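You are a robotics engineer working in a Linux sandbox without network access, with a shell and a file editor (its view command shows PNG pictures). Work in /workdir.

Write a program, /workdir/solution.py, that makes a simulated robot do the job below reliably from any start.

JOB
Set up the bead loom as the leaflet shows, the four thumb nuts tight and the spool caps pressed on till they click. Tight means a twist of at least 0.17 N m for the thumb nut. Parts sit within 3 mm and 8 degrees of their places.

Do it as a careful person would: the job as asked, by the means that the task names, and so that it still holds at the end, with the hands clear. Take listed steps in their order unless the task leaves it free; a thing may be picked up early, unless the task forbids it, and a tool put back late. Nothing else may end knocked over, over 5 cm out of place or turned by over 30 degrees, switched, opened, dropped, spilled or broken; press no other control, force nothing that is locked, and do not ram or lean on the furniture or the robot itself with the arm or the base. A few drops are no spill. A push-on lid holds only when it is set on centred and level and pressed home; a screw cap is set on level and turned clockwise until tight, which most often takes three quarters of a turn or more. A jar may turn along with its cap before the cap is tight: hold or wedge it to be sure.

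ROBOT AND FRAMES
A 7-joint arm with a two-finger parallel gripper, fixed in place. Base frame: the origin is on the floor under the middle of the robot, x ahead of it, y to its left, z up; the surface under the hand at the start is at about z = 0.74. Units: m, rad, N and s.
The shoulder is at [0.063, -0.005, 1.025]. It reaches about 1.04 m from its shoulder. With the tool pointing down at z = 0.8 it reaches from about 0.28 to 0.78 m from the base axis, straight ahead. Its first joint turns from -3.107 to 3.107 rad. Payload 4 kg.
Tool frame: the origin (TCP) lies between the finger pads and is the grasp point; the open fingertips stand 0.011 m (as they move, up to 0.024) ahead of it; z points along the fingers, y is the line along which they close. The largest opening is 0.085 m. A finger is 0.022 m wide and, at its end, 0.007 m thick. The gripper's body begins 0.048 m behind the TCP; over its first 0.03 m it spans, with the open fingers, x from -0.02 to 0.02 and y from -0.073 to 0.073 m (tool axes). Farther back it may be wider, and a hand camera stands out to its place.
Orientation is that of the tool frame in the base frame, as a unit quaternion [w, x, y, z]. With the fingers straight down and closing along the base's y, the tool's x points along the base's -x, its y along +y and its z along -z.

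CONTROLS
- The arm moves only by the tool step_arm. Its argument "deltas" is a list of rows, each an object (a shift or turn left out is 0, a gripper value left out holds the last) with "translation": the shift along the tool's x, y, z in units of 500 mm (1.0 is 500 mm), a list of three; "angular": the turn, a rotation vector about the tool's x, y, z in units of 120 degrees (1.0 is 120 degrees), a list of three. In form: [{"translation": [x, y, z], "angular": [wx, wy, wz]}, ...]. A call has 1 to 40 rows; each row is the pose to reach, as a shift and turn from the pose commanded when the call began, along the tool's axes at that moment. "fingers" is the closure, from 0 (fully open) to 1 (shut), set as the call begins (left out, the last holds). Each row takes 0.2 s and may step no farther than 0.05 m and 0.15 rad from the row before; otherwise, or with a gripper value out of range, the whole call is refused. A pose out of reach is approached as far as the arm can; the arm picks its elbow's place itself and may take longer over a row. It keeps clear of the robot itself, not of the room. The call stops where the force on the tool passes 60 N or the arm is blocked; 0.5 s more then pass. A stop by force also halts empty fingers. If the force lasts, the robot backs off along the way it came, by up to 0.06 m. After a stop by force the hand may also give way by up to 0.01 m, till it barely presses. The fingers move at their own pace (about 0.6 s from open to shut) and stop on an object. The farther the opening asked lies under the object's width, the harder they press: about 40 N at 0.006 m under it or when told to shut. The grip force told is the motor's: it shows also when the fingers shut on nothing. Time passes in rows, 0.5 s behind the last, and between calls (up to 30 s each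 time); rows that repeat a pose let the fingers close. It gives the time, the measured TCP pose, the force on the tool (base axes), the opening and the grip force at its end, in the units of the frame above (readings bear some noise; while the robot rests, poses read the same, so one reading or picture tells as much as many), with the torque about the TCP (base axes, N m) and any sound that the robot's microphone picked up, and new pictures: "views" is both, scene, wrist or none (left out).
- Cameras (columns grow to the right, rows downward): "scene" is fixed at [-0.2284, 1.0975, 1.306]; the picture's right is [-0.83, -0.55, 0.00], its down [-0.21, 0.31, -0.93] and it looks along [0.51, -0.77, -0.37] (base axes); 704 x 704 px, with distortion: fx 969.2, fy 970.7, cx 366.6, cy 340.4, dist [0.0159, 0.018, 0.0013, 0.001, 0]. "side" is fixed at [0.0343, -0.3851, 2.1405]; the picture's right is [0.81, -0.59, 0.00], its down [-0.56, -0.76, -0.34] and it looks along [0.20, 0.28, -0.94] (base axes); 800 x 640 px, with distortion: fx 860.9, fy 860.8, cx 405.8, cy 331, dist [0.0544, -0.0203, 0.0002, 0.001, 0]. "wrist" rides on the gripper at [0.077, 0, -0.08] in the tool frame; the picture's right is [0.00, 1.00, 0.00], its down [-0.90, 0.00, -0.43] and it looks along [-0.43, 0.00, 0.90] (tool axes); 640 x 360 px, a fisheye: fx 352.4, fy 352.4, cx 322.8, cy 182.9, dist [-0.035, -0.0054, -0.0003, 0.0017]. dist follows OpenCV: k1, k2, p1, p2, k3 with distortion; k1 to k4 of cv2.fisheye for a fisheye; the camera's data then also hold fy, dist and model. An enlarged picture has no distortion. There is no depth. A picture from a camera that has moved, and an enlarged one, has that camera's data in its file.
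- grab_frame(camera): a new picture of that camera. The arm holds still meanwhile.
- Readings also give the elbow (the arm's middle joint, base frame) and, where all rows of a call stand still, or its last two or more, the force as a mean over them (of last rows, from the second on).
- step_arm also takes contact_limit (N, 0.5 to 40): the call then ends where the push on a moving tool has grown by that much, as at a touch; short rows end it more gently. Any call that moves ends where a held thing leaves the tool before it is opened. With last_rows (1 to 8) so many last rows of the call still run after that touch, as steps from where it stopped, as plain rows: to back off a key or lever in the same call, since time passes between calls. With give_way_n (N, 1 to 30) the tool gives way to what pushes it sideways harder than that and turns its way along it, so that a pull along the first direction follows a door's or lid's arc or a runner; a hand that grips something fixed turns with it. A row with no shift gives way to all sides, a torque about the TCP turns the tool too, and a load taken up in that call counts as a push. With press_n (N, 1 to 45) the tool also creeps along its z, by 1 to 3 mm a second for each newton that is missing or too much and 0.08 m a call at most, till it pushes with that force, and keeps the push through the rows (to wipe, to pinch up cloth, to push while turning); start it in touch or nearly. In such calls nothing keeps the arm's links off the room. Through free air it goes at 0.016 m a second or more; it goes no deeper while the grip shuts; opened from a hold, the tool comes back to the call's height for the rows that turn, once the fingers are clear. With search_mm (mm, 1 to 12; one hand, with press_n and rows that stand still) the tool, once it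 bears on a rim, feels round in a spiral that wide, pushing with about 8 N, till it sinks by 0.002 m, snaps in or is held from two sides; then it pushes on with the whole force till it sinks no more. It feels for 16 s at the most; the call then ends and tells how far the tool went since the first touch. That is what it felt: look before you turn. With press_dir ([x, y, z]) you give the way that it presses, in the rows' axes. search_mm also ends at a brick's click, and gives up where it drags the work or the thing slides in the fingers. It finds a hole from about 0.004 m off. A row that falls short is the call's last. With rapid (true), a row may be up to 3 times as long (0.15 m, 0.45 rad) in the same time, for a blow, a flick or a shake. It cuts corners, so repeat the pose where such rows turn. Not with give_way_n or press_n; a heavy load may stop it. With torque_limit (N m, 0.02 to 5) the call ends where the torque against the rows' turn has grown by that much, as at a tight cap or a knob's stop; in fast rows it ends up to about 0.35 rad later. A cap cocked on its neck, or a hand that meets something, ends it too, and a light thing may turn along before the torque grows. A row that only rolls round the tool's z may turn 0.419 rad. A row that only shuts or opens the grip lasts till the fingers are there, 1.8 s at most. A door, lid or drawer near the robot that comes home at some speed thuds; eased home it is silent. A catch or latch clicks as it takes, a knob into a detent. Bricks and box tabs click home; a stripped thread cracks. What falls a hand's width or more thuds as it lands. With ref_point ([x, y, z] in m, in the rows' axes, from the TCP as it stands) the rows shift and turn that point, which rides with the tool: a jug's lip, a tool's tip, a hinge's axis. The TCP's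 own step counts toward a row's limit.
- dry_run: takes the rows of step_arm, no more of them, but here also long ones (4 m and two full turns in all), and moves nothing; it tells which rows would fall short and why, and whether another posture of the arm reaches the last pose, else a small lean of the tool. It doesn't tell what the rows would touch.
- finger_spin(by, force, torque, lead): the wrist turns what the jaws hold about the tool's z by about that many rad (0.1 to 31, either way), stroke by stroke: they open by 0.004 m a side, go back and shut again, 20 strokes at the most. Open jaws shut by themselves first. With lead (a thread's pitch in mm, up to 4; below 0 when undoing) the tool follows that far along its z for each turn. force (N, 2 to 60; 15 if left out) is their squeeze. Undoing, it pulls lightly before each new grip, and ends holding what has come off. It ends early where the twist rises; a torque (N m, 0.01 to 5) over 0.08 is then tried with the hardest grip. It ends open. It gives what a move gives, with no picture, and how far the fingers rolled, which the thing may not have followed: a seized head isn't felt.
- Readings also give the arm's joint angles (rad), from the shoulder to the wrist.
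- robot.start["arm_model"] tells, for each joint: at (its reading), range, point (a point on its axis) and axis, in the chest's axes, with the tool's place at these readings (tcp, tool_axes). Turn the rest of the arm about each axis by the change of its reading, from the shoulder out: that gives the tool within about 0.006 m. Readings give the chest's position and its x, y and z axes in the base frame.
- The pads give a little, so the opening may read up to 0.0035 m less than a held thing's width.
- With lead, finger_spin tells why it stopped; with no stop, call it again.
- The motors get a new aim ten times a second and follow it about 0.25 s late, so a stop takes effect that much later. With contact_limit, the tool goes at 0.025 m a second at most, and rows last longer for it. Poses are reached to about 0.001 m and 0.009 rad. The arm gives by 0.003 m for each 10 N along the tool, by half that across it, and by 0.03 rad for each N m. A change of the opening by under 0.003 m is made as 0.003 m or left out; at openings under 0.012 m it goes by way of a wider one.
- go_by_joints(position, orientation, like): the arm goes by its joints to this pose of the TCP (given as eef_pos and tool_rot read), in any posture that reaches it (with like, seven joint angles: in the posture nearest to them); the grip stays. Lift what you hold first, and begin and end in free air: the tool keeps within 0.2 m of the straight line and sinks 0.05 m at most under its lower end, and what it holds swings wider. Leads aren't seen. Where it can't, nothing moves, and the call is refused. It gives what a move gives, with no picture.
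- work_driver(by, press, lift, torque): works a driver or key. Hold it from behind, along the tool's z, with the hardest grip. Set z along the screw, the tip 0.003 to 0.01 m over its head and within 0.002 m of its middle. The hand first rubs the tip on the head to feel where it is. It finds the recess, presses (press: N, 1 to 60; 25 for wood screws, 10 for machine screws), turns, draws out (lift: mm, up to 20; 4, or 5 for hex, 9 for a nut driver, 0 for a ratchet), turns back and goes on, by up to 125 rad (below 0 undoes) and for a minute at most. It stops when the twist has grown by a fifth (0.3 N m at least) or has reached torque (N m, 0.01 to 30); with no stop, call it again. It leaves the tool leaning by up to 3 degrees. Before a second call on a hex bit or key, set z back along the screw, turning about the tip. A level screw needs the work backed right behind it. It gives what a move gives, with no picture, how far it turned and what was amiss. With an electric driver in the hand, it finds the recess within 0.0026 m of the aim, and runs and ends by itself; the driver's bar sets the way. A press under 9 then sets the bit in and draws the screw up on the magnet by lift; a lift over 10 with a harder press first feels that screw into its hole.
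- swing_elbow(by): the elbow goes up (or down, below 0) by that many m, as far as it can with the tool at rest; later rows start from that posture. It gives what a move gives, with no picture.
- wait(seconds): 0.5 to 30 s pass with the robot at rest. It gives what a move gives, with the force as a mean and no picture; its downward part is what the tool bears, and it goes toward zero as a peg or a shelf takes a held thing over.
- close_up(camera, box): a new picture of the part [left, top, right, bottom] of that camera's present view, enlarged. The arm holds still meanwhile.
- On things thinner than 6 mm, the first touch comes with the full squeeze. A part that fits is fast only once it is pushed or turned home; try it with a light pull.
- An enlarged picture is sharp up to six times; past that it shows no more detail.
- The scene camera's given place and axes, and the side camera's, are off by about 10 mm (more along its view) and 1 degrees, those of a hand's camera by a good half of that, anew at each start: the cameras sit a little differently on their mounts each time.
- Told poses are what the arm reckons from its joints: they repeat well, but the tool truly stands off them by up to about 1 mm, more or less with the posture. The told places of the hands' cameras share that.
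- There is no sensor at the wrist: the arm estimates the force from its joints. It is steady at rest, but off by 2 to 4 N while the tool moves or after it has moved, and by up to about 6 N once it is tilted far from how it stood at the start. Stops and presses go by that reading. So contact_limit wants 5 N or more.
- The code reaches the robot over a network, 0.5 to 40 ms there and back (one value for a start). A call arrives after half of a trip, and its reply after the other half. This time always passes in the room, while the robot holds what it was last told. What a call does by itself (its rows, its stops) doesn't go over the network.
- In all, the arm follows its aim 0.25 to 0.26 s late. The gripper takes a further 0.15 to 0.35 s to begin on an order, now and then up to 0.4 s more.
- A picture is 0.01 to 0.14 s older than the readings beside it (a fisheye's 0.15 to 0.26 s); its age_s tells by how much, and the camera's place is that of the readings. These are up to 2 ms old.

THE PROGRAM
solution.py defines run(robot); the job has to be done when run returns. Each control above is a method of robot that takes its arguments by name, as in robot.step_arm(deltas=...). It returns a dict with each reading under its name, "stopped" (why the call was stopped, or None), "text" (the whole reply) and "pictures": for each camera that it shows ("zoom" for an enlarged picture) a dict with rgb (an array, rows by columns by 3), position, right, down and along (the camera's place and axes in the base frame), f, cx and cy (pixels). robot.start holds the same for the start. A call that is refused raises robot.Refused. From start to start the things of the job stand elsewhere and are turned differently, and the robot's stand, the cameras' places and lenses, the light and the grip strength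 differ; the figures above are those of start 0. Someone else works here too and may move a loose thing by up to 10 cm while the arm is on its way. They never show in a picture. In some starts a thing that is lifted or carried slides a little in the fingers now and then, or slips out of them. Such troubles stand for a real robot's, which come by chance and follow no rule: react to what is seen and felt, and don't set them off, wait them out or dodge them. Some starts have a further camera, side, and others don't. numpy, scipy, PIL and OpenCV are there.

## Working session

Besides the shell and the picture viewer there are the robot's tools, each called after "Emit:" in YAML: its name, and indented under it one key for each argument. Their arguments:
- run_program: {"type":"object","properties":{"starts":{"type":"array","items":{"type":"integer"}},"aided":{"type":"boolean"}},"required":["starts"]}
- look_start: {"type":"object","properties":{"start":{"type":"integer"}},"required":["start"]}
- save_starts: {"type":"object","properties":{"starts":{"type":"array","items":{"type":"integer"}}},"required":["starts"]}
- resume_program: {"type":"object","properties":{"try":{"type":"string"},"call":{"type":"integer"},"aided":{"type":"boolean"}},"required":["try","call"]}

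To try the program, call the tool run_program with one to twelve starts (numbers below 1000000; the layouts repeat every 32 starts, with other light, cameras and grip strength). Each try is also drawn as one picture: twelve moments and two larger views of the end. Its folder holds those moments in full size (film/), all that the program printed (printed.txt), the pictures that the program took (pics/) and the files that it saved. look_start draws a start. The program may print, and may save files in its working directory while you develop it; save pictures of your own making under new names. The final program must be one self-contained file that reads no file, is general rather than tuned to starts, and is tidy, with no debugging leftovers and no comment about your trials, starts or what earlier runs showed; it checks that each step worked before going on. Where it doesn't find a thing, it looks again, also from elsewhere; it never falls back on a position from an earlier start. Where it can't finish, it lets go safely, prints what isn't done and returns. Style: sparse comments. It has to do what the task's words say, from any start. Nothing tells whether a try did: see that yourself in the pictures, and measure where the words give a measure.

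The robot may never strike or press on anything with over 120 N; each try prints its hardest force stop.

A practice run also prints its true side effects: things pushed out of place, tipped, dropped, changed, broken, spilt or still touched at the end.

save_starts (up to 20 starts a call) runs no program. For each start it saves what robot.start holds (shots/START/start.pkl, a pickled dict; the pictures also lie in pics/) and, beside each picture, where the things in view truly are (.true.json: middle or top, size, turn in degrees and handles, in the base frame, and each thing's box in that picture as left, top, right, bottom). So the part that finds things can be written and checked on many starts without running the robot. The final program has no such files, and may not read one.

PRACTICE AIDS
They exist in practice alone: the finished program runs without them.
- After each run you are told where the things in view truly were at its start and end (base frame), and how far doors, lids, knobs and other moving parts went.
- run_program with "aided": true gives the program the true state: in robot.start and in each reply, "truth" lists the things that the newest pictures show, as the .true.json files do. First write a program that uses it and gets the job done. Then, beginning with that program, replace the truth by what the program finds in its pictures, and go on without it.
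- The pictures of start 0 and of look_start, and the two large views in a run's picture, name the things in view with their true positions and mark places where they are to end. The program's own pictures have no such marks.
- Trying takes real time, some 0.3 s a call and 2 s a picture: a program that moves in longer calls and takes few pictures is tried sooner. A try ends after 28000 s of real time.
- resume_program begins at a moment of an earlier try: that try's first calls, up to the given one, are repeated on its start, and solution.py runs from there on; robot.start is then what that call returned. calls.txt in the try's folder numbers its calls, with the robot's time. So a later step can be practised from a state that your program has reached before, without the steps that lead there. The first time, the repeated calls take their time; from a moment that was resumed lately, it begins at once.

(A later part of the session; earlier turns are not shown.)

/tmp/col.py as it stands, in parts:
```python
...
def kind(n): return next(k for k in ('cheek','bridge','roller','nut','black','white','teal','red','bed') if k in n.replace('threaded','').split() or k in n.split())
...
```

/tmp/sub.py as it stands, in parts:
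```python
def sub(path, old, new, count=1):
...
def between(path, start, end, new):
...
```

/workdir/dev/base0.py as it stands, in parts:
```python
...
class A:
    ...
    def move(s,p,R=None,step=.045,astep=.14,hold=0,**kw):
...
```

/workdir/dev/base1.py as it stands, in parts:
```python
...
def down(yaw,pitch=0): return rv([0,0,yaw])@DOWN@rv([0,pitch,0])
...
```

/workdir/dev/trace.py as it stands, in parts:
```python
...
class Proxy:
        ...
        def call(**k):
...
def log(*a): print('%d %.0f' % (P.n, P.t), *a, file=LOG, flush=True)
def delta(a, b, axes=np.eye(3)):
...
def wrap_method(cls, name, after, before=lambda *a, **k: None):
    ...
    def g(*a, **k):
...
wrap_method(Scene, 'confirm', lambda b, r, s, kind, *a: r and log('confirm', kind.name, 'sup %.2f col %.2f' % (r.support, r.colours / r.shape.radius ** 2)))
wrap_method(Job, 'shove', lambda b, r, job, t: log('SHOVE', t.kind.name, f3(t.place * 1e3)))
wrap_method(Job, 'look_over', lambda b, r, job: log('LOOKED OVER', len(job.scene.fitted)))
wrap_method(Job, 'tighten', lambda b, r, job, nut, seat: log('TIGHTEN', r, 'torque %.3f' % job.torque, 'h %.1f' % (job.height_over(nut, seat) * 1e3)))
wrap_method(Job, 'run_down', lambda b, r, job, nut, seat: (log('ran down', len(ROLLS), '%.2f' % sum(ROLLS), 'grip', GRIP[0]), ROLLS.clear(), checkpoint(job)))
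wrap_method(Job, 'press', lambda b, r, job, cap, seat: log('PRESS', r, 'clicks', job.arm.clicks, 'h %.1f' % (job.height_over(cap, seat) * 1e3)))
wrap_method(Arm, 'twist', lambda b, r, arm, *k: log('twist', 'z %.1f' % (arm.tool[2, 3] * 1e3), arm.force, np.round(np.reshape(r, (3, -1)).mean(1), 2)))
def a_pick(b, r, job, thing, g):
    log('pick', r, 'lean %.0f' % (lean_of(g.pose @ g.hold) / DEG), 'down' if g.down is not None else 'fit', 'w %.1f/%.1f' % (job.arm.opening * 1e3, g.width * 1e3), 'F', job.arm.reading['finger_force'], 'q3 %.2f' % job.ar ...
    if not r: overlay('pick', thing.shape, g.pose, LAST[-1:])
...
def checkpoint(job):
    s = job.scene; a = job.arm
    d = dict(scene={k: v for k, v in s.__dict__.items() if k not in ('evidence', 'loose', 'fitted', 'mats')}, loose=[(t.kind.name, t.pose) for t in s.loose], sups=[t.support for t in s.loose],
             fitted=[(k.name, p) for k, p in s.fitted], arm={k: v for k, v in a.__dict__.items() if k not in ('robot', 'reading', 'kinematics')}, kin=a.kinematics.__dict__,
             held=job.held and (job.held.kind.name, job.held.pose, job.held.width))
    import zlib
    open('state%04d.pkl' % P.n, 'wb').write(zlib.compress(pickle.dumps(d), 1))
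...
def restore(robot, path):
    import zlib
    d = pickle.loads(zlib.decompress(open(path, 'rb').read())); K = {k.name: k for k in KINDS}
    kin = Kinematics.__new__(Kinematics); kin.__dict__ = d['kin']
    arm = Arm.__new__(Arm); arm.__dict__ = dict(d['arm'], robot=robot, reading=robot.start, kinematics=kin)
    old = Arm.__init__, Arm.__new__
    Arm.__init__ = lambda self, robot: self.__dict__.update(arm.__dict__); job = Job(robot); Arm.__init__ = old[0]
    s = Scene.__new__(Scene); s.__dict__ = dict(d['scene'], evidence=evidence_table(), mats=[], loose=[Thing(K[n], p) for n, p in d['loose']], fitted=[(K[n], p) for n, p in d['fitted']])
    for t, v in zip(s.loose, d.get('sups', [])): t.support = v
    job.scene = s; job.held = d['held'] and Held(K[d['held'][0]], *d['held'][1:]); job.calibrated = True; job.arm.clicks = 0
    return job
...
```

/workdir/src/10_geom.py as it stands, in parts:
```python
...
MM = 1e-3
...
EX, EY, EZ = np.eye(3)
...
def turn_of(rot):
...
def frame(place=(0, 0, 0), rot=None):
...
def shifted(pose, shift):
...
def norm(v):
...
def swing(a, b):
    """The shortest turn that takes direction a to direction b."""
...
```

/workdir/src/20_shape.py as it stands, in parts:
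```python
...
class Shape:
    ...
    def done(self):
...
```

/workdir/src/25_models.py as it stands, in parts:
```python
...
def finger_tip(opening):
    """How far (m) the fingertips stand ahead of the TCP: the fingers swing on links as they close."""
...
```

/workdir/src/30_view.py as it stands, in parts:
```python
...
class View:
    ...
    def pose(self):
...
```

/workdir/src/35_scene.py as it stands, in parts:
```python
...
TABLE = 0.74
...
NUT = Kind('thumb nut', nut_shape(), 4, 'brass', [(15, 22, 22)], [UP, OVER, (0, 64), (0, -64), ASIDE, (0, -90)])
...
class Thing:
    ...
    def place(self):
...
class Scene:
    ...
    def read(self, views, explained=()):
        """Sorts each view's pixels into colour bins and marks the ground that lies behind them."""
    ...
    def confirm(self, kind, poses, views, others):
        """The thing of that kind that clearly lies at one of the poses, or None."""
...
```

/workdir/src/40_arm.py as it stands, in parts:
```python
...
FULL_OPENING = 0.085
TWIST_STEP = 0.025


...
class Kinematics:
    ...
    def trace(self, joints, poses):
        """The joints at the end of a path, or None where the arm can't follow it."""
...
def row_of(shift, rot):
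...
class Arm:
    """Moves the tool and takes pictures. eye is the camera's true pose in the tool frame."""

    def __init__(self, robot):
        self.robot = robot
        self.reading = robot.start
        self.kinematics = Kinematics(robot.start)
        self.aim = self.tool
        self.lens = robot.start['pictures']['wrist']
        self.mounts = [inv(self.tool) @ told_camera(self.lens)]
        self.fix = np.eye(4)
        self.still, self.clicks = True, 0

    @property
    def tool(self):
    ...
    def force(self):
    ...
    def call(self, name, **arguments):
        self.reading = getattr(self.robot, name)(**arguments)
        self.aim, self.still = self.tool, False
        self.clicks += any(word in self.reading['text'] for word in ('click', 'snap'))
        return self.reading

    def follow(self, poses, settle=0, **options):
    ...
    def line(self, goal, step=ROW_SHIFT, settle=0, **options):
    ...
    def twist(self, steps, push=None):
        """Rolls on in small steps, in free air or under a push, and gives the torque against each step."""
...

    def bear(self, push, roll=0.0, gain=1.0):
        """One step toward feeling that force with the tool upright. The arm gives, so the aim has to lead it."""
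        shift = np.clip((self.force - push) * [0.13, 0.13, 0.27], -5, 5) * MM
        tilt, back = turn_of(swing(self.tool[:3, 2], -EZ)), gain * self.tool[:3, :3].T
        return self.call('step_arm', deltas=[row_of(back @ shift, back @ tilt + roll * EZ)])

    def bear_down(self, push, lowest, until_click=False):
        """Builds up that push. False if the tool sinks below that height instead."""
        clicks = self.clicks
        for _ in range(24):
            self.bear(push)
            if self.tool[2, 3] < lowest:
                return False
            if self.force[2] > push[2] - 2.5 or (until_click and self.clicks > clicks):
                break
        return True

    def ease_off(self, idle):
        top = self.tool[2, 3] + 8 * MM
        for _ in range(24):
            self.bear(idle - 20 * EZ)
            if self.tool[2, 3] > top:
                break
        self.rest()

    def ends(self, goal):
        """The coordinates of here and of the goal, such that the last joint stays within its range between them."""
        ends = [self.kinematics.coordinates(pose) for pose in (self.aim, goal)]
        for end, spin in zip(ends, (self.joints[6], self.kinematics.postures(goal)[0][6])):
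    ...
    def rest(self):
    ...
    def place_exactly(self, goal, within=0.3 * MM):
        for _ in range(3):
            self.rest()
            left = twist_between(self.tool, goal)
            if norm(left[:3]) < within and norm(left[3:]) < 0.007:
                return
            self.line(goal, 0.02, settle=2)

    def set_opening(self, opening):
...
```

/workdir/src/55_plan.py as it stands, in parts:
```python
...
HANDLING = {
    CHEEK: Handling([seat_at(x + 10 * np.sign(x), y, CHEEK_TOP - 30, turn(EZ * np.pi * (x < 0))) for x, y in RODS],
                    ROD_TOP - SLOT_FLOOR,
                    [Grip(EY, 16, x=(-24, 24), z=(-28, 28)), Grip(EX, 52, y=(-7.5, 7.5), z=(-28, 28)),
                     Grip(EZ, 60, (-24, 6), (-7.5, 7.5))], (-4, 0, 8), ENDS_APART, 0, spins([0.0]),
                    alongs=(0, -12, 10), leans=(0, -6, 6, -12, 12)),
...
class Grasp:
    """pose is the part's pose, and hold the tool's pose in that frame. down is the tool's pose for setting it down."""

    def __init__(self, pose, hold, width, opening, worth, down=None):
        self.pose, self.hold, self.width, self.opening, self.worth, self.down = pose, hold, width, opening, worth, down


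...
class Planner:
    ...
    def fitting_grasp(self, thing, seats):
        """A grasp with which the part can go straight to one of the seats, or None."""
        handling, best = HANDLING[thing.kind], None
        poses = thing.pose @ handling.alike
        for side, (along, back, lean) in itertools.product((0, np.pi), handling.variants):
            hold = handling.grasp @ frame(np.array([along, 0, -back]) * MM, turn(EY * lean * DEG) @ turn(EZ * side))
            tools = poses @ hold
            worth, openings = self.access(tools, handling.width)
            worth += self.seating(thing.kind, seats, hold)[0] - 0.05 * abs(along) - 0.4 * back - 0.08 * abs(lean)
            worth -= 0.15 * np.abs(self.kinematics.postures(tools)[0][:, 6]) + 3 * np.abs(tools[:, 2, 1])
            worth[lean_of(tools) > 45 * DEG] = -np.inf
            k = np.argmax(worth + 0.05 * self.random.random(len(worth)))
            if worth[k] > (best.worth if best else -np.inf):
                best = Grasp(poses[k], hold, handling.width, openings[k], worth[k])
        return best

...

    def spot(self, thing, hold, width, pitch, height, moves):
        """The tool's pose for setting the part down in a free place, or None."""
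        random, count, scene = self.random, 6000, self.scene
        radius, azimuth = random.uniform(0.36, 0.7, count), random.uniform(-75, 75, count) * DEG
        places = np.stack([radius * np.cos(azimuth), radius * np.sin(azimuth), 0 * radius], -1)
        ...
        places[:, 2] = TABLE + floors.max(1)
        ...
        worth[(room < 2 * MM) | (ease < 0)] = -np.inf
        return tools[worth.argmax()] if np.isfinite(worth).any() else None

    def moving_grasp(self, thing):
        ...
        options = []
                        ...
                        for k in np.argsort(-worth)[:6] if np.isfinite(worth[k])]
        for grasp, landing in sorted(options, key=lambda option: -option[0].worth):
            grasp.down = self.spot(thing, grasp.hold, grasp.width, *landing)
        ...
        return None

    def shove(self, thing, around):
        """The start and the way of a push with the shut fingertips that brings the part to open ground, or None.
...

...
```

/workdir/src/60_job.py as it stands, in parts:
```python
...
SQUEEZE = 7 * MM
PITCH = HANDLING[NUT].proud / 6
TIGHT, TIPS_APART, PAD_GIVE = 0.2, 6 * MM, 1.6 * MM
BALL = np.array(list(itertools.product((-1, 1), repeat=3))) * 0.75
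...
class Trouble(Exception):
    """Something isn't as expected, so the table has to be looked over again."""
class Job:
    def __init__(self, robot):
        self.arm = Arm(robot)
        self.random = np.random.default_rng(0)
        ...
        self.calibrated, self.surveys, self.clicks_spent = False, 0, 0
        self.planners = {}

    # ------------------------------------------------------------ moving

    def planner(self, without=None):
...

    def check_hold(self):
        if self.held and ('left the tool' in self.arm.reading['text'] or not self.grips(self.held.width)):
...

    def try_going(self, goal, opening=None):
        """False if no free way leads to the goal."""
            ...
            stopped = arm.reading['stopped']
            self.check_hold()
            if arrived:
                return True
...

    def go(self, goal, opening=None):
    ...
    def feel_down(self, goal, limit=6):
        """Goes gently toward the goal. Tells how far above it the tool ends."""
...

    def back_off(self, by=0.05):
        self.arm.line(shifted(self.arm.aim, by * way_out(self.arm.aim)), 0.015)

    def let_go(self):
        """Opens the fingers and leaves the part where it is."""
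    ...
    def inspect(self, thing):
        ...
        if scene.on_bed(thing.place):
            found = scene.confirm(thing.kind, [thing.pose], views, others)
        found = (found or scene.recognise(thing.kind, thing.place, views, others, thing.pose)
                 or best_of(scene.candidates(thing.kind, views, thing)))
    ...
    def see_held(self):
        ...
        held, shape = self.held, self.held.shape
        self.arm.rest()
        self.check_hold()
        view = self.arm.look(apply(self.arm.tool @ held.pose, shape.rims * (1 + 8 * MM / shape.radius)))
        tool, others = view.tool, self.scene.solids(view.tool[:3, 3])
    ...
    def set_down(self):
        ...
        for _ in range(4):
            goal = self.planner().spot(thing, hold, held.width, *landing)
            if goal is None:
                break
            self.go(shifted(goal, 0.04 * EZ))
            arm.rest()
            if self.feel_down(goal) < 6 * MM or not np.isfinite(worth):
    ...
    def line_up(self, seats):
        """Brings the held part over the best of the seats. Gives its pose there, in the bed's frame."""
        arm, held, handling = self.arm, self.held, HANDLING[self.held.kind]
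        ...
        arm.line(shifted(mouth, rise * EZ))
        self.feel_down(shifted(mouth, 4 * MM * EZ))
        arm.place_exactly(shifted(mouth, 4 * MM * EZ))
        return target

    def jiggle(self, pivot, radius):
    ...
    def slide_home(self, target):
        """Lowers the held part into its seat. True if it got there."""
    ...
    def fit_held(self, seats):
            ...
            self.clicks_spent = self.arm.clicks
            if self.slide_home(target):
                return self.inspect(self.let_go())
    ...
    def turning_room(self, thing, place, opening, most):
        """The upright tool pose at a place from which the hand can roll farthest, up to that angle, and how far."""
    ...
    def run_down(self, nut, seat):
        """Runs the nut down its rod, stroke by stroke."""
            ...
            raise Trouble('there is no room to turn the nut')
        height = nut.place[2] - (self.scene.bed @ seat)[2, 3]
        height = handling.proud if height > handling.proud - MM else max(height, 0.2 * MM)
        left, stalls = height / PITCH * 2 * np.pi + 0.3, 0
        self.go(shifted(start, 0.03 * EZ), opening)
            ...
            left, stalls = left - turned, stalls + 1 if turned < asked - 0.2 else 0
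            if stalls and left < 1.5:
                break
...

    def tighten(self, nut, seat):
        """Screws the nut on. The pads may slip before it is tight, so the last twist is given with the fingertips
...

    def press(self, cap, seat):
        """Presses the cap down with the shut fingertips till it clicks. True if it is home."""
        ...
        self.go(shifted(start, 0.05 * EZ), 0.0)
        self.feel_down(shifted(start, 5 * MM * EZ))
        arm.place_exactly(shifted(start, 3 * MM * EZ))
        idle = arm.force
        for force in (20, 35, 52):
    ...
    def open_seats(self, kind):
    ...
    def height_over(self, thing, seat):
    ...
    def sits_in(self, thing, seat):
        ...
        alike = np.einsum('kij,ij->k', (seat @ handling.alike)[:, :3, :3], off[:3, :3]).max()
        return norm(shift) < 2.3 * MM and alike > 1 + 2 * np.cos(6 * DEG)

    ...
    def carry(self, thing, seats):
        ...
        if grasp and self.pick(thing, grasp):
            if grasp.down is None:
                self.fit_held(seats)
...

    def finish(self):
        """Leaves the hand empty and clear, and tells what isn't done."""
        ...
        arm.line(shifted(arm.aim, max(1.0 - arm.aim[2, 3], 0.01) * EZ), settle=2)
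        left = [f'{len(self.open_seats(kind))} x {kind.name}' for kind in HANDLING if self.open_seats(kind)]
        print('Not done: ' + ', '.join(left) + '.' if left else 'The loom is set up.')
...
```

```bash
cd /workdir && grep -h "ran down\|SEAT.*nut\|nut.*SEAT\|TIGHTEN\|slide" runs/037_start26/log.txt | sed -n '9,24p' | cut -c1-150; grep -h "nut.*SEAT" runs/037_start*/log.txt | sed 's/.*SEAT//' | tr '\n' ' '; cat src/35_scene.py | sed -n 1,200p
```

```text
351 514 slide True off (-0.1 -0.1 -4.9)(-0.3 0.5 0.1) F (-1.7 0.6 3.2)
357 520 inspect thumb nut (539.1 39.5 844.6) tilt 1 moved (0.1 0.1 -0.2) sup 0.81 SEAT (-0.9 0.5 4.6) True
432 655 ran down 12 30.47 grip 39.1
513 720 TIGHTEN False torque 0.011 h 1.0
546 772 ran down 5 6.90 grip 38.3
625 836 TIGHTEN True torque 0.237 h 0.0
649 869 slide True off (-0.5 0.2 -5.2)(-0.2 0.4 0.1) F (-2.8 -2.6 2.7)
655 877 inspect thumb nut (638.9 40.7 845.1) tilt 1 moved (0.4 0.4 0.6) sup 0.77 SEAT (-0.1 -0.0 5.6) True
735 1025 ran down 13 37.50 grip 39.0
817 1088 TIGHTEN True torque 0.295 h 0.6
841 1116 slide True off (-0.2 -0.1 -5.1)(0.3 0.6 0.1) F (-1.2 3.4 4.1)
847 1124 inspect thumb nut (539.4 -188.2 845.2) tilt 1 moved (0.4 0.1 0.7) sup 0.77 SEAT (-0.1 0.1 5.6) True
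934 1289 ran down 14 37.99 grip 38.4
1014 1353 TIGHTEN True torque 0.299 h 0.6
1056 1417 slide True off (-0.2 -0.0 -5.2)(0.1 0.4 0.1) F (-3.3 0.2 4.6)
1062 1423 inspect thumb nut (639.0 -188.2 844.9) tilt 1 moved (0.0 -0.1 0.3) sup 0.65 SEAT (0.0 0.4 5.3) True
 (-0.2 0.0 5.5) True  (0.1 0.2 5.4) True  (0.0 -0.1 6.0) True  (-0.2 0.3 5.6) True  (-0.1 0.0 6.2) True  (0.2 0.2 5.8) True  (0.3 -0.1 6.3) True  (-0.1 -0.2 5.3) True  (-0.9 0.5 4.6) True  (-0.1 -0.0 5.6) True  (-0.1 0.1 5.6) True  (0.0 0.4 5.3) True  (0.2 0.1 5.3) True  (0.0 -0.3 5.5) True  (0.0 -0.2 5.2) True  (0.2 0.0 5.1) True  (-0.1 -0.0 5.7) True  (-0.0 0.3 5.6) True  (0.4 0.4 6.4) True  (0.1 -0.2 5.4) True  (-0.5 -0.3 6.4) True  (0.2 0.0 5.5) True  (0.3 0.1 5.3) True  (-0.1 -0.7 5.7) True 

# ---------------------------------------------------------------- finding the things

TABLE = 0.74
CELL, CORNER, CELLS = 2 * MM, np.array([0.1, -0.8]), (500, 800)
BIN_LOW, BIN_STEP, BIN_COUNT = np.array([-2.3, -1.2, -0.8]), np.array([0.1, 0.02, 0.03]), (33, 115, 76)
UNSEEN, PLAIN, RIM, BED = range(4)


def evidence_table():
    """For each ground and colour bin: how much the bin speaks for each colour against that ground (-1 to 1)."""
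    bins = np.indices(BIN_COUNT).reshape(3, -1).T * BIN_STEP + BIN_LOW
    fits = np.zeros((len(bins), len(COLOURS)), np.float32)
    for k, modes in enumerate(TINTS.values()):
        for mode in modes:
            fits[:, k] = np.maximum(fits[:, k], np.exp(-0.5 * norm((bins - mode[:3]) / mode[3:]) ** 2))
    table = np.zeros((4, *fits.shape), np.float32)
    for ground, colour in ((PLAIN, 'plain'), (RIM, 'walnut'), (BED, 'wood')):
        behind = np.maximum(fits[:, 0], fits[:, COLOURS.index(colour)])
        table[ground, :, :-1] = np.log((fits[:, :-1] + 0.03) / (behind[:, None] + 0.05)) / 3
        table[ground, :, 0] = 2 * behind ** 0.25 - 1
    return table


def tones(rgb):
    logs = np.log(rgb.astype(np.float32) + 12)
    return logs @ np.array([[1 / 3, 1, 0], [1 / 3, -1, 1], [1 / 3, 0, -1]], np.float32)


def commonest_tone(views):
    pixels = np.vstack([tones(cv2.resize(view.rgb, (64, 64), interpolation=cv2.INTER_AREA)).reshape(-1, 3) for view in views])
    pixels = pixels[pixels[:, 0] > np.median(pixels[:, 0]) - 0.5]
    counts, *ticks = np.histogram2d(pixels[:, 1], pixels[:, 2], 160, [[-0.4, 0.4]] * 2)
    peak = np.unravel_index(ndimage.gaussian_filter(counts, 2).argmax(), counts.shape)
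    hue = np.array([ticks[0][peak[0]], ticks[1][peak[1]]])
    return np.median(pixels[norm(pixels[:, 1:] - hue) < 0.02], 0).astype(np.float32)


def cells_of(points):
    cells = np.rint((points[..., :2] - CORNER) / CELL).astype(np.intp)
    return np.clip(cells[..., 0], 0, CELLS[0] - 1), np.clip(cells[..., 1], 0, CELLS[1] - 1)


def stamp(image, points, value):
    """Raises the map to the value within the points' outline."""
    corners = cv2.convexHull(np.rint((points[:, 1::-1] - CORNER[::-1]) / CELL * 16).astype(np.int32))
    mask = cv2.fillConvexPoly(np.zeros(CELLS, np.uint8), corners, 1, cv2.LINE_8, 4) > 0
    image[mask] = np.maximum(image[mask], value[mask] if np.ndim(value) else value)


def overhead(views, z, image_of):
    """The mean over the views of something in their pixels, as a map at that height."""
    sums = np.zeros((*CELLS, 2), np.float32)
    for view in views:
        seen = (view.ground > 0).astype(np.float32)
        sums += cv2.warpPerspective(cv2.merge([image_of(view) * seen, seen]), view.plane(CORNER, TABLE + z * MM),
                                    CELLS[::-1], flags=cv2.INTER_LINEAR | cv2.WARP_INVERSE_MAP)
    return sums[..., 0] / np.maximum(sums[..., 1], 1)


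def search_map(image, boxes, yaws):
    """For each cell, the best match of a pattern of weighted boxes (mm) over the yaws, and that yaw."""
    half = int(np.hypot(np.abs(boxes)[:, :2].max(), np.abs(boxes)[:, 2:4].max()) * MM / CELL) + 1
    offsets = (np.indices((2 * half + 1,) * 2).T.swapaxes(0, 1) - half) * CELL / MM
    best, best_yaw = np.full(CELLS, -np.inf, np.float32), np.zeros(CELLS)
    for yaw in yaws:
        x, y = np.moveaxis(offsets @ turn(EZ * yaw)[:2, :2], -1, 0)
        pattern = np.zeros(x.shape, np.float32)
        for x0, x1, y0, y1, weight in boxes:
            pattern[(x >= x0) & (x <= x1) & (y >= y0) & (y <= y1)] = weight
        match = cv2.filter2D(image, -1, pattern / pattern.clip(0).sum(), borderType=cv2.BORDER_CONSTANT)
        best_yaw[match > best] = yaw
        best = np.maximum(best, match)
    return best, best_yaw


def peaks(match, yaws, count, apart, least):
    found, match = [], match.copy()
    while len(found) < count and match.max() > least:
        row, column = np.unravel_index(match.argmax(), CELLS)
        found.append((frame([*(CORNER + CELL * np.array([row, column])), TABLE], turn(EZ * yaws[row, column])), match.max()))
        cv2.circle(match, (int(column), int(row)), int(apart / CELL), -9.0, -1)
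    return found


def about(x, y):
    return -x / 2, x / 2, -y / 2, y / 2


class Kind:
    """A sort of part: how its colour shows in maps (height, length, width), the attitudes that it can rest in,
    and the turns (in half turns) that keep its rough outline."""

    def __init__(self, name, shape, count, colour, prints, attitudes, flips=()):
        self.name, self.shape, self.count, self.prints = name, shape, count, prints
        self.colour = COLOURS.index(colour)
        self.attitudes = [turn(np.array([x, y, 0]) * DEG) for x, y in attitudes]
        self.flips = [np.eye(4)] + [frame(rot=turn(flip * np.pi)) for flip in flips]
        self.turned = not shape.boxes


UP, OVER, FLAT, ASIDE = (0, 0), (180, 0), (90, 0), (0, 90)
CHEEK = Kind('cheek', cheek_shape(), 4, 'walnut', [(40, 52, 18), (14, 60, 52)], [UP, FLAT, ASIDE], [EX, EY, EZ])
ROLLER = Kind('roller', roller_shape(), 2, 'wood', [(16, 80, 22)], [ASIDE])
BRIDGE = Kind('bridge', bridge_shape(), 2, 'wood', [(14, 122, 18)], [UP, FLAT], [EX])
NUT = Kind('thumb nut', nut_shape(), 4, 'brass', [(15, 22, 22)], [UP, OVER, (0, 64), (0, -64), ASIDE, (0, -90)])
BLACK_SPOOL = Kind('black spool', spool_shape('black'), 1, 'black', [(17, 26, 26)], [UP, ASIDE])
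WHITE_SPOOL = Kind('white spool', spool_shape('pale'), 1, 'wood', [(37, 24, 24), (15, 36, 36)], [UP, ASIDE])
CAP = Kind('spool cap', cap_shape(), 2, 'yellow', [(13, 14, 14)], [UP, ASIDE], [EX * k / 4 for k in range(1, 8)])
TEAL_TIN = Kind('teal tin', tin_shape('teal'), 1, 'teal', [(26, 32, 32)], [UP, ASIDE], [EX])
RED_TIN = Kind('red tin', tin_shape('red'), 1, 'red', [(26, 32, 32)], [UP, ASIDE], [EX])
LARGE_KINDS, SMALL_KINDS = [CHEEK, ROLLER, BRIDGE, TEAL_TIN, RED_TIN], [NUT, BLACK_SPOOL, WHITE_SPOOL, CAP]
KINDS = LARGE_KINDS + SMALL_KINDS
BED_SHAPE, LEAFLET_SHAPE = bed_shape(), leaflet_shape()
ON_TABLE = looseness([0.03, 0.03, 1.5 * MM], [0.003, 0.003, 0.2])


class Thing:
    def __init__(self, kind, pose):
        self.kind, self.shape, self.pose = kind, kind.shape, pose
        self.merit = self.colours = self.support = 0.0

    @property
    def place(self):
        return self.pose[:3, 3]


class Held(Thing):
    """A part between the fingers; its pose is in the tool frame."""

    def __init__(self, kind, pose, width):
        super().__init__(kind, pose)
        self.width = width


class Scene:
    """Where everything is: the table's front edge, the bed, the mats, the leaflet, the loose and the fitted parts."""

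    def __init__(self, views):
        self.evidence, self.random = evidence_table(), np.random.default_rng(1)
        self.tone = commonest_tone(views)
        self.grounds = np.full(CELLS, PLAIN, np.uint8)
        self.floor, self.cloth, self.clutter = np.zeros((3, *CELLS), np.float32)
        self.bed = self.leaflet = None
        self.front, self.mats, self.loose, self.fitted = 0.0, [], [], []

    @property
    def things(self):
        return self.loose + [Thing(kind, self.bed @ pose) for kind, pose in self.fitted]

    def solids(self, near=None, without=None):
        things = [thing for thing in self.things if thing is not without and (near is None or norm(thing.place - near) < 0.2)]
        return [(thing.shape, thing.pose) for thing in things] + [(BED_SHAPE, self.bed)] * (self.bed is not None)

    def on_bed(self, place):
        return bool((np.abs(apply(inv(self.bed), place)) < BED_SHAPE.high + 5 * MM)[:2].all())

    def read(self, views, explained=()):
        """Sorts each view's pixels into colour bins and marks the ground that lies behind them."""
        for view in views:
            if view.bins is None:
                rgb = cv2.GaussianBlur(view.rgb, (0, 0), 0.8)
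                tone = tones(rgb) - self.tone
                tone[rgb.min(-1) > 243] = (0.9, 0, 0)
                bins = np.rint((tone - BIN_LOW) / BIN_STEP).astype(np.int32)
                view.bins = np.ravel_multi_index(np.moveaxis(bins, -1, 0), BIN_COUNT, mode='clip').astype(np.int32)
            view.ground = cv2.warpPerspective(self.grounds, view.plane(CORNER, TABLE + 4 * MM), tuple(view.size), flags=cv2.INTER_NEAREST)
            if self.bed is not None:
                view.cover(BED_SHAPE, self.bed, BED, 2 * MM)
            if self.leaflet is not None:
                view.cover(LEAFLET_SHAPE, self.leaflet, UNSEEN)
            view.cover(view.hand, view.tool, UNSEEN, 2.5 * MM)
            for thing in explained:
                view.cover(thing.shape, thing.pose, UNSEEN, 1.0 * MM)

    def colour_map(self, views, z, colour):
        return overhead(views, z, lambda view: self.evidence[view.ground, view.bins, colour])

    def find_table(self, views):
        self.grounds[:] = PLAIN
        self.read(views)
        plain = self.colour_map(views, 0, COLOURS.index('plain')) > 0.3
        row = 20 + int(np.argmax(np.convolve(plain[:, 150:-150].mean(1), np.repeat([1, -1], 10), 'same')[20:200]))
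        gain = np.cumsum(plain[row + 4:row + 20].mean(0) - 0.5)
        first, last = np.argmin(gain[:CELLS[1] // 2]), CELLS[1] // 2 + np.argmax(gain[CELLS[1] // 2:])
        self.front = CORNER[0] + row * CELL
        self.grounds[:] = UNSEEN
        self.grounds[row + 1:, first + 3:last - 3] = PLAIN

    def find_bed(self, views):
        """The bed's rough pose, perhaps half a turn off."""
        self.bed = None
        self.read(views)
        wood = self.colour_map(views, BED_TOP, COLOURS.index('wood'))
        pattern = [(*about(370, 180), -1), (*about(340, 150), 1)]
        found = peaks(*search_map(wood, pattern, np.arange(0, np.pi, 4 * DEG)), 1, 0.1, 0.15)
        return found[0][0] if found else None

    def settle_bed(self, pose, views):
```

```bash
cd /workdir && cat src/35_scene.py | sed -n 200,400p; cat dev/sub.py; grep -n "class Held" -A8 src/*.py
```

```text
    def settle_bed(self, pose, views):
        """Calibrates the camera on the bed and tells its two long sides apart."""
        marks = apply(pose, BED_SHAPE.patches[:, :3])
        views = [view for view in views if view.inside(view.project(marks)).mean() > 0.15]
        self.read(views)
        outlines = [copy.copy(view) for view in views]
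        for view in outlines:
            wood = (self.evidence[PLAIN, view.bins, COLOURS.index('wood')] > 0.1).astype(np.uint8)
            view.rgb = cv2.merge([cv2.medianBlur(60 + 100 * wood, 9)] * 3)
        pose = calibrate(bed_board(6.0, 0.0).done(), pose, outlines, [30, 30, 20, 20, 14, 14, 10, 10, 7, 7, 5, 3], ON_TABLE)
        pose = calibrate(BED_SHAPE, pose, views, [3, 3, 2, 2, 1.5], ON_TABLE)
        pose = max((pose, pose @ frame(rot=turn(EZ * np.pi))), key=lambda p: edge_support(BED_SHAPE, p, views)[0])
        self.bed = calibrate(BED_SHAPE, frame([*pose[:2, 3], TABLE], pose[:3, :3]), views, [1.5, 1, 1, 0.6, 0.6, 0.4, 0.4], ON_TABLE)
        return edge_support(BED_SHAPE, self.bed, views)[0] > 0.45

    def follow_bed(self, poses, views, reaches):
        """Fits the bed, with what is on it, from each of the poses. True if the best fit convinces."""
        found = []
        for pose in poses:
            others = [(kind.shape, pose @ seat) for kind, seat in self.fitted] + [(thing.shape, thing.pose) for thing in self.loose]
            pose = fit(BED_SHAPE, pose, views, reaches, looseness([8 * MM, 8 * MM, MM], [0.002, 0.002, 0.05]), others)
            found.append((edge_support(BED_SHAPE, pose, views, others)[0], pose))
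        support, pose = max(found, key=lambda pair: pair[0])
        if support > 0.45:
            self.bed = pose
        return support > 0.45

    def find_leaflet(self, views):
        self.leaflet = None
        self.read(views)
        light = overhead(views, 2, lambda view: np.clip(tones(view.rgb)[..., 0] - self.tone[0], -0.2, 0.4))
        light[:int((self.front + 0.15 - CORNER[0]) / CELL)] = 0
        y = LEAFLET_WIDTH / 2
        pattern = [(-10, 10, -y - 14, y + 14, -0.85), (1, 10, -y, y, 1)]
        for pose, _ in peaks(*search_map(light, pattern, np.arange(-30, 31, 1.5) * DEG), 1, 0.1, 0.1):
            pose = pose @ frame(2 * MM * EZ, turn(EY * LEAFLET_LEAN))
            prior = looseness([0.02, 0.03, MM], [0.002, 0.05, 0.05], turn(EZ * np.arctan2(pose[1, 0], pose[0, 0])))
            self.leaflet = fit(LEAFLET_SHAPE, pose, views, [20, 20, 14, 10, 7, 4, 2, 1], prior)

    def find_mats(self, views):
        self.mats = []
        self.floor[:] = 0
        self.grounds[self.grounds == RIM] = PLAIN
        self.read(views)
        rims = np.maximum(self.colour_map(views, 7, COLOURS.index('walnut')), -0.5) + 0.5
        for width in MAT_WIDTHS:
            pattern = [(*about(MAT_LENGTH + 1, width + 1), 1), (*about(MAT_LENGTH - 10, width - 10), 0)]
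            shape = mat_shape(width)
            for pose, _ in peaks(*search_map(rims, pattern, np.arange(0, np.pi, 2 * DEG)), 2, 0.2, 0.3):
                pose = fit(shape, pose, views, [4, 3, 2, 1], ON_TABLE, [(BED_SHAPE, self.bed)])
                self.mats.append((edge_support(shape, pose, views)[0], shape, pose))
        self.mats.sort(key=lambda mat: -mat[0])
        self.mats = [(shape, pose) for k, (support, shape, pose) in enumerate(self.mats)
                     if support > 0.3 and all(norm(pose[:3, 3] - better[2][:3, 3]) > 0.15 for better in self.mats[:k])]
        for shape, pose in self.mats:
            stamp(self.floor, apply(pose, shape.hulls[0]), MAT_TOP * MM)
        inside = self.floor > 0
        rim = ndimage.binary_dilation(inside, iterations=2) & ~ndimage.binary_erosion(inside, iterations=5)
        self.grounds[rim & (self.grounds == PLAIN)] = RIM

    def find_clutter(self, views):
        """Heights for the cloth and for whatever else the models don't explain."""
        self.read(views, self.things)
        cloth = ndimage.binary_opening(self.colour_map(views, 6, COLOURS.index('cloth')) > 0.1, iterations=2)
        self.cloth = np.minimum(0.5 * CELL * ndimage.distance_transform_edt(ndimage.binary_closing(cloth, iterations=3)), 35 * MM)
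        odd = ndimage.binary_opening(self.colour_map(views, 10, 0) < -0.3, np.ones((2, 2))) & (self.cloth == 0)
        self.clutter = np.maximum(self.cloth, odd * (self.floor + 6 * MM))

    def bearing(self):
        """The heights that parts rest on."""
        heights = self.floor.copy()
        stamp(heights, apply(self.bed, BED_SHAPE.hulls[0]), BED_TOP * MM)
        return heights

    def colour_merit(self, patches, rots, places, views):
        """For many poses, the area (m^2) of the patches whose colours the pictures bear out."""
        points = patches[:, :3] @ rots.swapaxes(1, 2) + places[:, None]
        colours, merit = patches[:, 7].astype(int), np.zeros(len(rots))
        for view in views:
            facing = (unit(view.pose[:3, 3] - places)[:, None] @ rots)[:, 0] @ patches[:, 3:6].T
            which, patch = np.nonzero(facing > 0)
            pixels = view.project(points[which, patch])
            u, v = np.clip(pixels + 0.5, 0, view.size - 1).astype(np.intp).T
            evidence = self.evidence[view.ground[v, u], view.bins[v, u], colours[patch]] * view.inside(pixels)
            merit += np.bincount(which, evidence * facing[which, patch] * patches[patch, 6], len(rots))
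        return merit / len(views)

    def best_pose(self, shape, rots, places, views, bearing):
        if bearing is not None:
            rims = shape.rims @ rots.swapaxes(1, 2) + places[:, None] * [1, 1, 0]
            places[:, 2] = TABLE + (bearing[cells_of(rims)] - rims[..., 2]).max(1)
        merits = self.colour_merit(shape.patches, rots, places, views)
        return merits.max(), frame(places[merits.argmax()], rots[merits.argmax()])

    def guesses(self, kind, near, views):
        """For each attitude, the best pose by colour: level, and also leaning where the ground is uneven."""
        shape, bearing = kind.shape, self.bearing()
        shifts = np.array([(x, y, 0) for x in (-5, 0, 5) for y in (-5, 0, 5)]) * MM
        for attitude in kind.attitudes:
            yaws = [0] if kind.turned and abs(attitude[2, 2]) > 0.99 else np.arange(0, np.pi, 15 * DEG)
            rots = np.repeat([turn(EZ * yaw) @ attitude for yaw in yaws], len(shifts), 0)
            merit, pose = self.best_pose(shape, rots, near + np.tile(shifts, (len(yaws), 1)), views, bearing)
            for lean in (0, min(14 * DEG, 5 * MM / shape.radius)):
                under = cells_of(apply(pose, shape.rims) + 0.6 * shifts[:, None])
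                if merit < -0.1 * shape.radius ** 2 or (lean and not np.ptp(bearing[under] + self.cloth[under])):
                    break
                for scatter in (1.0, 1.0, 0.8, 0.6, 0.5, 0.4, 0.3, 0.2) if lean else (1.0, 0.6, 0.4):
                    noise = self.random.normal(size=(40, 6)) * scatter * (np.arange(40) > 0)[:, None]
                    rots = Rotation.from_rotvec(noise[:, 3:] * [lean, lean, 6 * DEG]).as_matrix() @ pose[:3, :3]
                    floor = None if lean and scatter < 0.7 else bearing
                    merit, pose = self.best_pose(shape, rots, pose[:3, 3] + noise[:, :3] * 2.5 * MM, views, floor)
                yield merit, pose, not lean

    def weighed(self, kind, pose, views, others):
        thing = Thing(kind, pose)
        thing.support, length = edge_support(kind.shape, pose, views, others)
        thing.colours = self.colour_merit(kind.shape.face, pose[None, :3, :3], pose[None, :3, 3], views)[0]
        thing.merit = thing.colours + 6 * MM * (thing.support - 0.4) * length / len(views)
        return thing

    def refined(self, kind, pose, level, views, others):
        prior = looseness([4 * MM, 4 * MM, 0.5 * MM], [0.005, 0.005, 0.2]) if level else looseness(3 * MM, 0.2)
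        rough = fit(kind.shape, pose, views, [3, 2.5, 2, 1.5], prior, others)
        for flip in kind.flips:
            yield self.weighed(kind, fit(kind.shape, rough @ flip, views, [1.5, 1, 0.7, 0.5], prior, others, pose @ flip), views, others)

    def recognise(self, kind, near, views, others, hint=None):
        """The thing of that kind that best explains the pictures near a place, or None."""
        views = views_of(near, views)
        if not views:
            return None
        guesses = list(self.guesses(kind, near, views))
        least = 0.6 * max([0.0] + [merit for merit, _, _ in guesses])
        starts = [(pose, level) for merit, pose, level in guesses if merit > least] + [(hint, False)] * (hint is not None)
        return best_of(thing for pose, level in starts for thing in self.refined(kind, pose, level, views, others))

    def confirm(self, kind, poses, views, others):
        """The thing of that kind that clearly lies at one of the poses, or None."""
        views = views_of(poses[0][:3, 3], views)
        poses = [fit(kind.shape, pose, views, [2, 1.5, 1, 0.7, 0.5, 0.4], looseness(2 * MM, 0.05), others) for pose in poses]
        things = [self.weighed(kind, pose, views, others) for pose in poses if views]
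        return max((thing for thing in things if thing.support > 0.5), key=lambda thing: thing.support, default=None)

    def missing(self, kind):
        return kind.count - sum(thing.kind is kind for thing in self.things)

    def seeds(self, kind, views, count):
        for z, length, width in kind.prints:
            colours = overhead(views, z, lambda view: self.evidence[view.ground, view.bins, kind.colour].clip(0))
            pattern = [(*about(length + 12, width + 12), -0.4), (*about(length, width), 1)]
            matches = search_map(colours, pattern, np.arange(0, np.pi, np.pi if length == width else 12 * DEG))
            for seed, match in peaks(*matches, count, min(kind.shape.radius + 5 * MM, 35 * MM), max(0.02, 0.2 * matches[0].max())):
                yield seed[:3, 3] + min(z, 20) * MM * EZ

    def candidates(self, kind, views, without=None):
        for near in self.seeds(kind, views, self.missing(kind) + 1):
            thing = self.recognise(kind, near, views, self.solids(near, without))
            if thing:
                yield thing

    def find_parts(self, views):
        """Takes the best explanations first, till each kind has its number."""
        for kinds in (LARGE_KINDS, LARGE_KINDS, SMALL_KINDS, SMALL_KINDS, KINDS):
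            kinds = [kind for kind in kinds if self.missing(kind)]
            if kinds:
                self.read(views, self.things)
                candidates = [thing for kind in kinds for thing in self.candidates(kind, views)]
                for thing in sorted(candidates, key=lambda thing: -thing.merit):
                    if self.missing(thing.kind) and not any(overlap(thing, other) for other in self.things):
                        self.loose.append(thing)


def views_of(place, views, most=6):
    views = [view for view in views if view.inside(view.project(place), 8)]
    views = [view for view in views if not view.hidden(place[None], []).any()]
    return sorted(views, key=lambda view: norm(view.pose[:3, 3] - place) / view.f)[:most]


def plausible(thing):
    colours = thing.colours / thing.shape.radius ** 2
    return (thing.support > 0.4 and colours > 0.08) or (thing.support > 0.55 and colours > -0.1)


def best_of(things):
    thing = max(things, key=lambda thing: thing.merit, default=None)
    return thing if thing and plausible(thing) else None


def gap_between(a, b):
    return norm(apply(a.pose, a.shape.rims)[:, None] - apply(b.pose, b.shape.rims)).min()


def overlap(a, b):
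    if norm(a.place - b.place) > a.shape.radius + b.shape.radius:
        return False
    for one, other in ((a, b), (b, a)):
        inner = apply(inv(other.pose) @ one.pose, 0.8 * one.shape.patches[:, :3])
        if other.shape.holds(inner).mean() > 0.08:
            return True
    return False
def sub(path, old, new, count=1):
    path = '/workdir/' + path
    s = open(path).read(); assert old in s, (path, old); open(path, 'w').write(s.replace(old, new, count))
def between(path, start, end, new):
    path = '/workdir/' + path
    s = open(path).read(); a = s.index(start); b = s.index(end, a) if end else len(s); open(path, 'w').write(s[:a] + new + s[b:])
src/35_scene.py:129:class Held(Thing):
src/35_scene.py-130-    """A part between the fingers; its pose is in the tool frame."""
src/35_scene.py-131-
src/35_scene.py-132-    def __init__(self, kind, pose, width):
src/35_scene.py-133-        super().__init__(kind, pose)
src/35_scene.py-134-        self.width = width
src/35_scene.py-135-
src/35_scene.py-136-
src/35_scene.py-137-class Scene:
```

```bash
cd /workdir && cat > /tmp/e.py <<'EOF'
exec(open('/workdir/dev/sub.py').read())
A, J, P = 'src/40_arm.py', 'src/60_job.py', 'src/55_plan.py'
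sub(A, "TWIST_STEP = 0.025\n", "TWIST_STEP, MOST_LEAD = 0.025, 35 * MM\n")
sub(A, '''    """Moves the tool and takes pictures. eye is the camera's true pose in the tool frame."""

    def __init__(self, robot):
        self.robot = robot
''', '''    """Moves the tool and takes pictures. watch is called after each move. eye is the camera's true pose in the
    tool frame."""

    def __init__(self, robot, watch):
        self.robot, self.watch = robot, watch
''')
sub(A, "self.still, self.clicks = True, 0", "self.still, self.clicks, self.lead = True, 0, 0.0")
sub(A, '''for word in ('click', 'snap'))
''', '''for word in ('click', 'snap'))
        self.watch()
''')
between(A, "    def bear(self", "    def bear_down", '''    def bear(self, push, roll=0.0, gain=1.0):
        """One step toward feeling that force with the tool upright. The arm gives, so the aim has to lead it."""
        start = self.tool
        shift = gain * np.clip((self.force - push) * [0.13, 0.13, 0.27], -5, 5) * MM
        shift[2] = max(shift[2], self.lead - MOST_LEAD)
        tilt, back = gain * turn_of(swing(start[:3, 2], -EZ)), start[:3, :3].T
        reply = self.call('step_arm', deltas=[row_of(back @ shift, back @ tilt + roll * EZ)])
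        self.lead = 0.0 if reply['stopped'] else self.lead - shift[2] + (self.tool - start)[2, 3]
        return reply

''')
sub(A, '''            if self.force[2] > push[2] - 2.5 or (until_click and self.clicks > clicks):
''', '''            if self.force[2] > push[2] - 2.5 or self.lead > MOST_LEAD - MM or (until_click and self.clicks > clicks):
''')
sub(A, '''                break
        self.rest()

    def ends''', '''                break
        self.rest()
        self.lead = 0.0

    def ends''')
sub(A, '''            if norm(left[:3]) < within and norm(left[3:]) < 0.007:
                return
            self.line(goal, 0.02, settle=2)
''', '''            if (norm(left[:3]) < within and norm(left[3:]) < 0.007) or not self.line(goal, 0.02, settle=2):
                return
''')

sub(P, '''    """pose is the part's pose, and hold the tool's pose in that frame. down is the tool's pose for setting it down."""

    def __init__(self, pose, hold, width, opening, worth, down=None):
        self.pose, self.hold, self.width, self.opening, self.worth, self.down = pose, hold, width, opening, worth, down
''', '''    """pose is the part's pose, and hold the tool's pose in that frame. A direct grasp serves for fitting the part."""

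    def __init__(self, pose, hold, width, opening, worth, direct=False):
        self.pose, self.hold, self.width, self.opening, self.worth, self.direct = pose, hold, width, opening, worth, direct
''')
sub(P, "handling.width, openings[k], worth[k])", "handling.width, openings[k], worth[k], True)")
sub(P, '''    def spot(self, thing, hold, width, pitch, height, moves):
        """The tool's pose for setting the part down in a free place, or None."""''', '''    def spots(self, thing, hold, width, pitch, height, moves):
        """Tool poses, the best first, for setting the part down in a free place."""''')
sub(P, "        return tools[worth.argmax()] if np.isfinite(worth).any() else None\n", "        return [tools[k] for k in np.argsort(-worth)[:12] if np.isfinite(worth[k])]\n")
between(P, "        for grasp, landing in sorted(options", "    def shove", '''        options.sort(key=lambda option: -option[0].worth)
        return next((grasp for grasp, landing in options if self.spots(thing, grasp.hold, grasp.width, *landing)), None)

''')

sub(J, "TIGHT, TIPS_APART, PAD_GIVE = 0.2,", "TIGHT, TIPS_APART, PAD_GIVE = 0.23,")
sub(J, "self.arm = Arm(robot)", "self.arm = Arm(robot, self.watch_hold)")
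sub(J, "        self.planners = {}\n\n", "        self.planners, self.nut_heights = {}, {}\n\n")
between(J, "    def check_hold", "    def try_going", '''    def watch_hold(self):
        if self.held and self.arm.opening < self.held.width - 4 * MM:
            name, self.held = self.held.kind.name, None
            raise Trouble(f'the {name} slipped out of the fingers')

    def renew_grip(self):
        if self.held and 'left the tool' in self.arm.reading['text']:
            self.arm.set_opening(self.held.width - SQUEEZE)

''')
sub(J, "            self.check_hold()\n", "            self.renew_grip()\n")
sub(J, "        self.arm.rest()\n        self.check_hold()\n", "        self.renew_grip()\n")
sub(J, "    def back_off(self", '''    def come_to(self, goal):
        """Goes gently down to a pose, and exactly so. False if something is in the way."""
        arrived = any(self.feel_down(goal) < 1.5 * MM for _ in range(2))
        if arrived:
            self.arm.place_exactly(goal)
        return arrived

    def back_off(self''')
sub(J, '''            found = scene.confirm(thing.kind, [thing.pose], views, others)
''', '''            homes = [scene.bed @ seat for seat in self.open_seats(thing.kind)]
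            found = scene.confirm(thing.kind, [thing.pose] + [home for home in homes if norm(home[:3, 3] - thing.place) < 3 * MM], views, others)
''')
sub(J, '''            goal = self.planner().spot(thing, hold, held.width, *landing)
            if goal is None:
                break
            self.go(shifted(goal, 0.04 * EZ))
''', '''            spots = self.planner().spots(thing, hold, held.width, *landing)
            goal = next((spot for spot in spots if self.try_going(shifted(spot, 0.04 * EZ))), None)
            if goal is None:
                break
''')
sub(J, '''Gives its pose there, in the bed's frame."""''', '''Gives its pose in that seat, in the bed's frame, or None
        if it meets something on the way."""''')
sub(J, '''        self.feel_down(shifted(mouth, 4 * MM * EZ))
        arm.place_exactly(shifted(mouth, 4 * MM * EZ))
        return target
''', '''        return target if self.come_to(shifted(mouth, 4 * MM * EZ)) else None
''')
sub(J, "            if self.slide_home(target):", "            if target is not None and self.slide_home(target):")
between(J, "        height = nut.place[2] - (self.scene.bed @ seat)[2, 3]", "        left, stalls =", '''        height = self.nut_heights.get(seat.tobytes(), handling.proud)
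''')
sub(J, '''            if stalls and left < 1.5:''', '''            self.nut_heights[seat.tobytes()] = max(left, 0) * PITCH / (2 * np.pi)
            if stalls and left < 1.5:''')
between(J, "    def tighten(self", "    def press(self", '''    def twist_top(self, nut, seat):
        """Twists the nut with the fingertips pressed on its top. Gives the torque, and its height over the seat."""
        arm, home = self.arm, self.scene.bed @ seat
        top = np.r_[nut.place[:2], home[2, 3] + nut.shape.high[2] + finger_tip(TIPS_APART)]
        start, _ = self.turning_room(nut, top, TIPS_APART, 0.8)
        self.go(shifted(start, 0.02 * EZ), TIPS_APART)
        unloaded = np.mean(arm.twist(24))
        arm.place_exactly(shifted(start, 9 * MM * EZ))
        idle = arm.force
        pressed = arm.bear_down(idle + 48 * EZ, top[2] - 5 * MM)
        torque = np.mean(arm.twist(30, idle + 48 * EZ)[12:]) - unloaded if pressed else 0.0
        height = arm.tool[2, 3] - top[2] + PAD_GIVE
        arm.ease_off(idle)
        self.back_off(0.03)
        if height < -3 * MM:
            raise Trouble('the fingertips missed the nut')
        return torque, height

    def tighten(self, nut, seat):
        """Screws the nut on. The pads may slip on its rim before it is tight, so the last twist is given from above.
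        True if the nut is down and that twist was hard enough."""
        self.run_down(nut, seat)
        for _ in range(3):
            torque, height = self.twist_top(nut, seat)
            if not 0.5 * TIGHT < torque < TIGHT:
                break
        self.nut_heights[seat.tobytes()] = np.clip(height, 0.2 * MM, HANDLING[NUT].proud)
        nut.pose[2, 3] += height - self.height_over(nut, seat)
        return torque >= TIGHT and height < 1.8 * MM

''')
sub(J, '''        self.feel_down(shifted(start, 5 * MM * EZ))
        arm.place_exactly(shifted(start, 3 * MM * EZ))
''', '''        self.come_to(shifted(start, 3 * MM * EZ))
''')
sub(J, "return norm(shift) < 2.3 * MM and alike", "return norm(shift[:2]) < 2.9 * MM and abs(shift[2]) < 2.2 * MM and alike")
sub(J, "if grasp.down is None:", "if grasp.direct:")
between(J, "    def finish(self", "        left = [f'", '''    def lay_down(self):
        if self.held:
            self.feel_down(shifted(self.arm.aim, (TABLE - self.arm.aim[2, 3]) * EZ))
            self.let_go()

    def withdraw(self):
        self.arm.line(shifted(self.arm.aim, max(1.0 - self.arm.aim[2, 3], 0.01) * EZ), settle=2)

    def finish(self):
        """Leaves the hand empty and clear, and tells what isn't done."""
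        for step in (self.get_clear, self.lay_down, self.withdraw):
            try:
                step()
            except (Trouble, self.arm.robot.Refused) as trouble:
                print(f'Ending: {trouble}.')
''')
T = 'dev/trace.py'
sub(T, "log('TIGHTEN', r, 'torque %.3f' % job.torque, 'h %.1f' % (job.height_over(nut, seat) * 1e3)))", "log('tightened', r))\nwrap_method(Job, 'twist_top', lambda b, r, job, *a: log('TIGHTEN', r[0] > TIGHT, 'torque %.3f' % r[0], 'h %.1f' % (r[1] * 1e3)))")
sub(T, "'down' if g.down is not None else 'fit'", "'fit' if g.direct else 'down'")
sub(T, "not in ('robot', 'reading', 'kinematics')", "not in ('robot', 'reading', 'kinematics', 'watch')")
sub(T, "lambda self, robot: self.__dict__.update(arm.__dict__)", "lambda self, robot, watch: self.__dict__.update(arm.__dict__, watch=watch, lead=0.0)")
sub(T, "arm.force, np.round", "arm.force, 'lead %.0f' % (arm.lead * 1e3), np.round")
sub(T, "wrap_method(Job, 'shove'", "wrap_method(Job, 'come_to', lambda b, r, job, g: r or log('XX come_to', delta(g, job.arm.tool)))\nwrap_method(Job, 'shove'")
EOF
python3 /tmp/e.py && ./build.sh dev/trace.py && grep -n "check_hold\|\.down\b\|\.spot(" src/*.py dev/t_plan.py; sed -n '/def run_down/,/self.back_off(0.03)/p' src/60_job.py
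```

```text
2351 solution.py
dev/t_plan.py:24:            g,t=max(gs,key=lambda g:g[0].worth); new=g.down@inv(g.hold); r=rested(t,new)
dev/t_plan.py:25:            out.append('%s %d>%d(%d) l%d/%d d%.1f c%.0f'%(kind.name.split()[-1],tilt(t.pose),tilt(r),tilt(new),lean_of(g.pose@g.hold)/DEG,lean_of(g.down)/DEG,(apply(new,t.shape.rims)[:,2].min()-TABLE-S.floor[cells_of(new[:3,3])])*1e3,(g.opening-g.width)*1e3))
    def run_down(self, nut, seat):
        """Runs the nut down its rod, stroke by stroke."""
        arm, handling = self.arm, HANDLING[NUT]
        opening, lowest = handling.width + 10 * MM, (self.scene.bed @ seat @ handling.grasp)[2, 3]
        start, stroke = self.turning_room(nut, np.r_[nut.place[:2], lowest], opening, 3.0)
        if stroke < 0.5:
            raise Trouble('there is no room to turn the nut')
        height = self.nut_heights.get(seat.tobytes(), handling.proud)
        left, stalls = height / PITCH * 2 * np.pi + 0.3, 0
        self.go(shifted(start, 0.03 * EZ), opening)
        arm.rest()
        if self.feel_down(shifted(start, height * EZ)) > 2.5 * MM:
            raise Trouble('the fingers do not get round the nut')
        while left > 0.1 and stalls < 3:
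            arm.rest()
            arm.line(shifted(start, min(left * PITCH / (2 * np.pi), height) * EZ), settle=1)
            arm.set_opening(0.0)
            if not self.grips(handling.width):
                raise Trouble('the nut is not between the fingers')
            asked = min(stroke, left)
            turned = arm.roll(asked, PITCH * asked / (2 * np.pi), torque_limit=0.3)
            arm.set_opening(opening)
            left, stalls = left - turned, stalls + 1 if turned < asked - 0.2 else 0
            self.nut_heights[seat.tobytes()] = max(left, 0) * PITCH / (2 * np.pi)
            if stalls and left < 1.5:
                break
            arm.roll(-turned)
        self.back_off(0.03)
```

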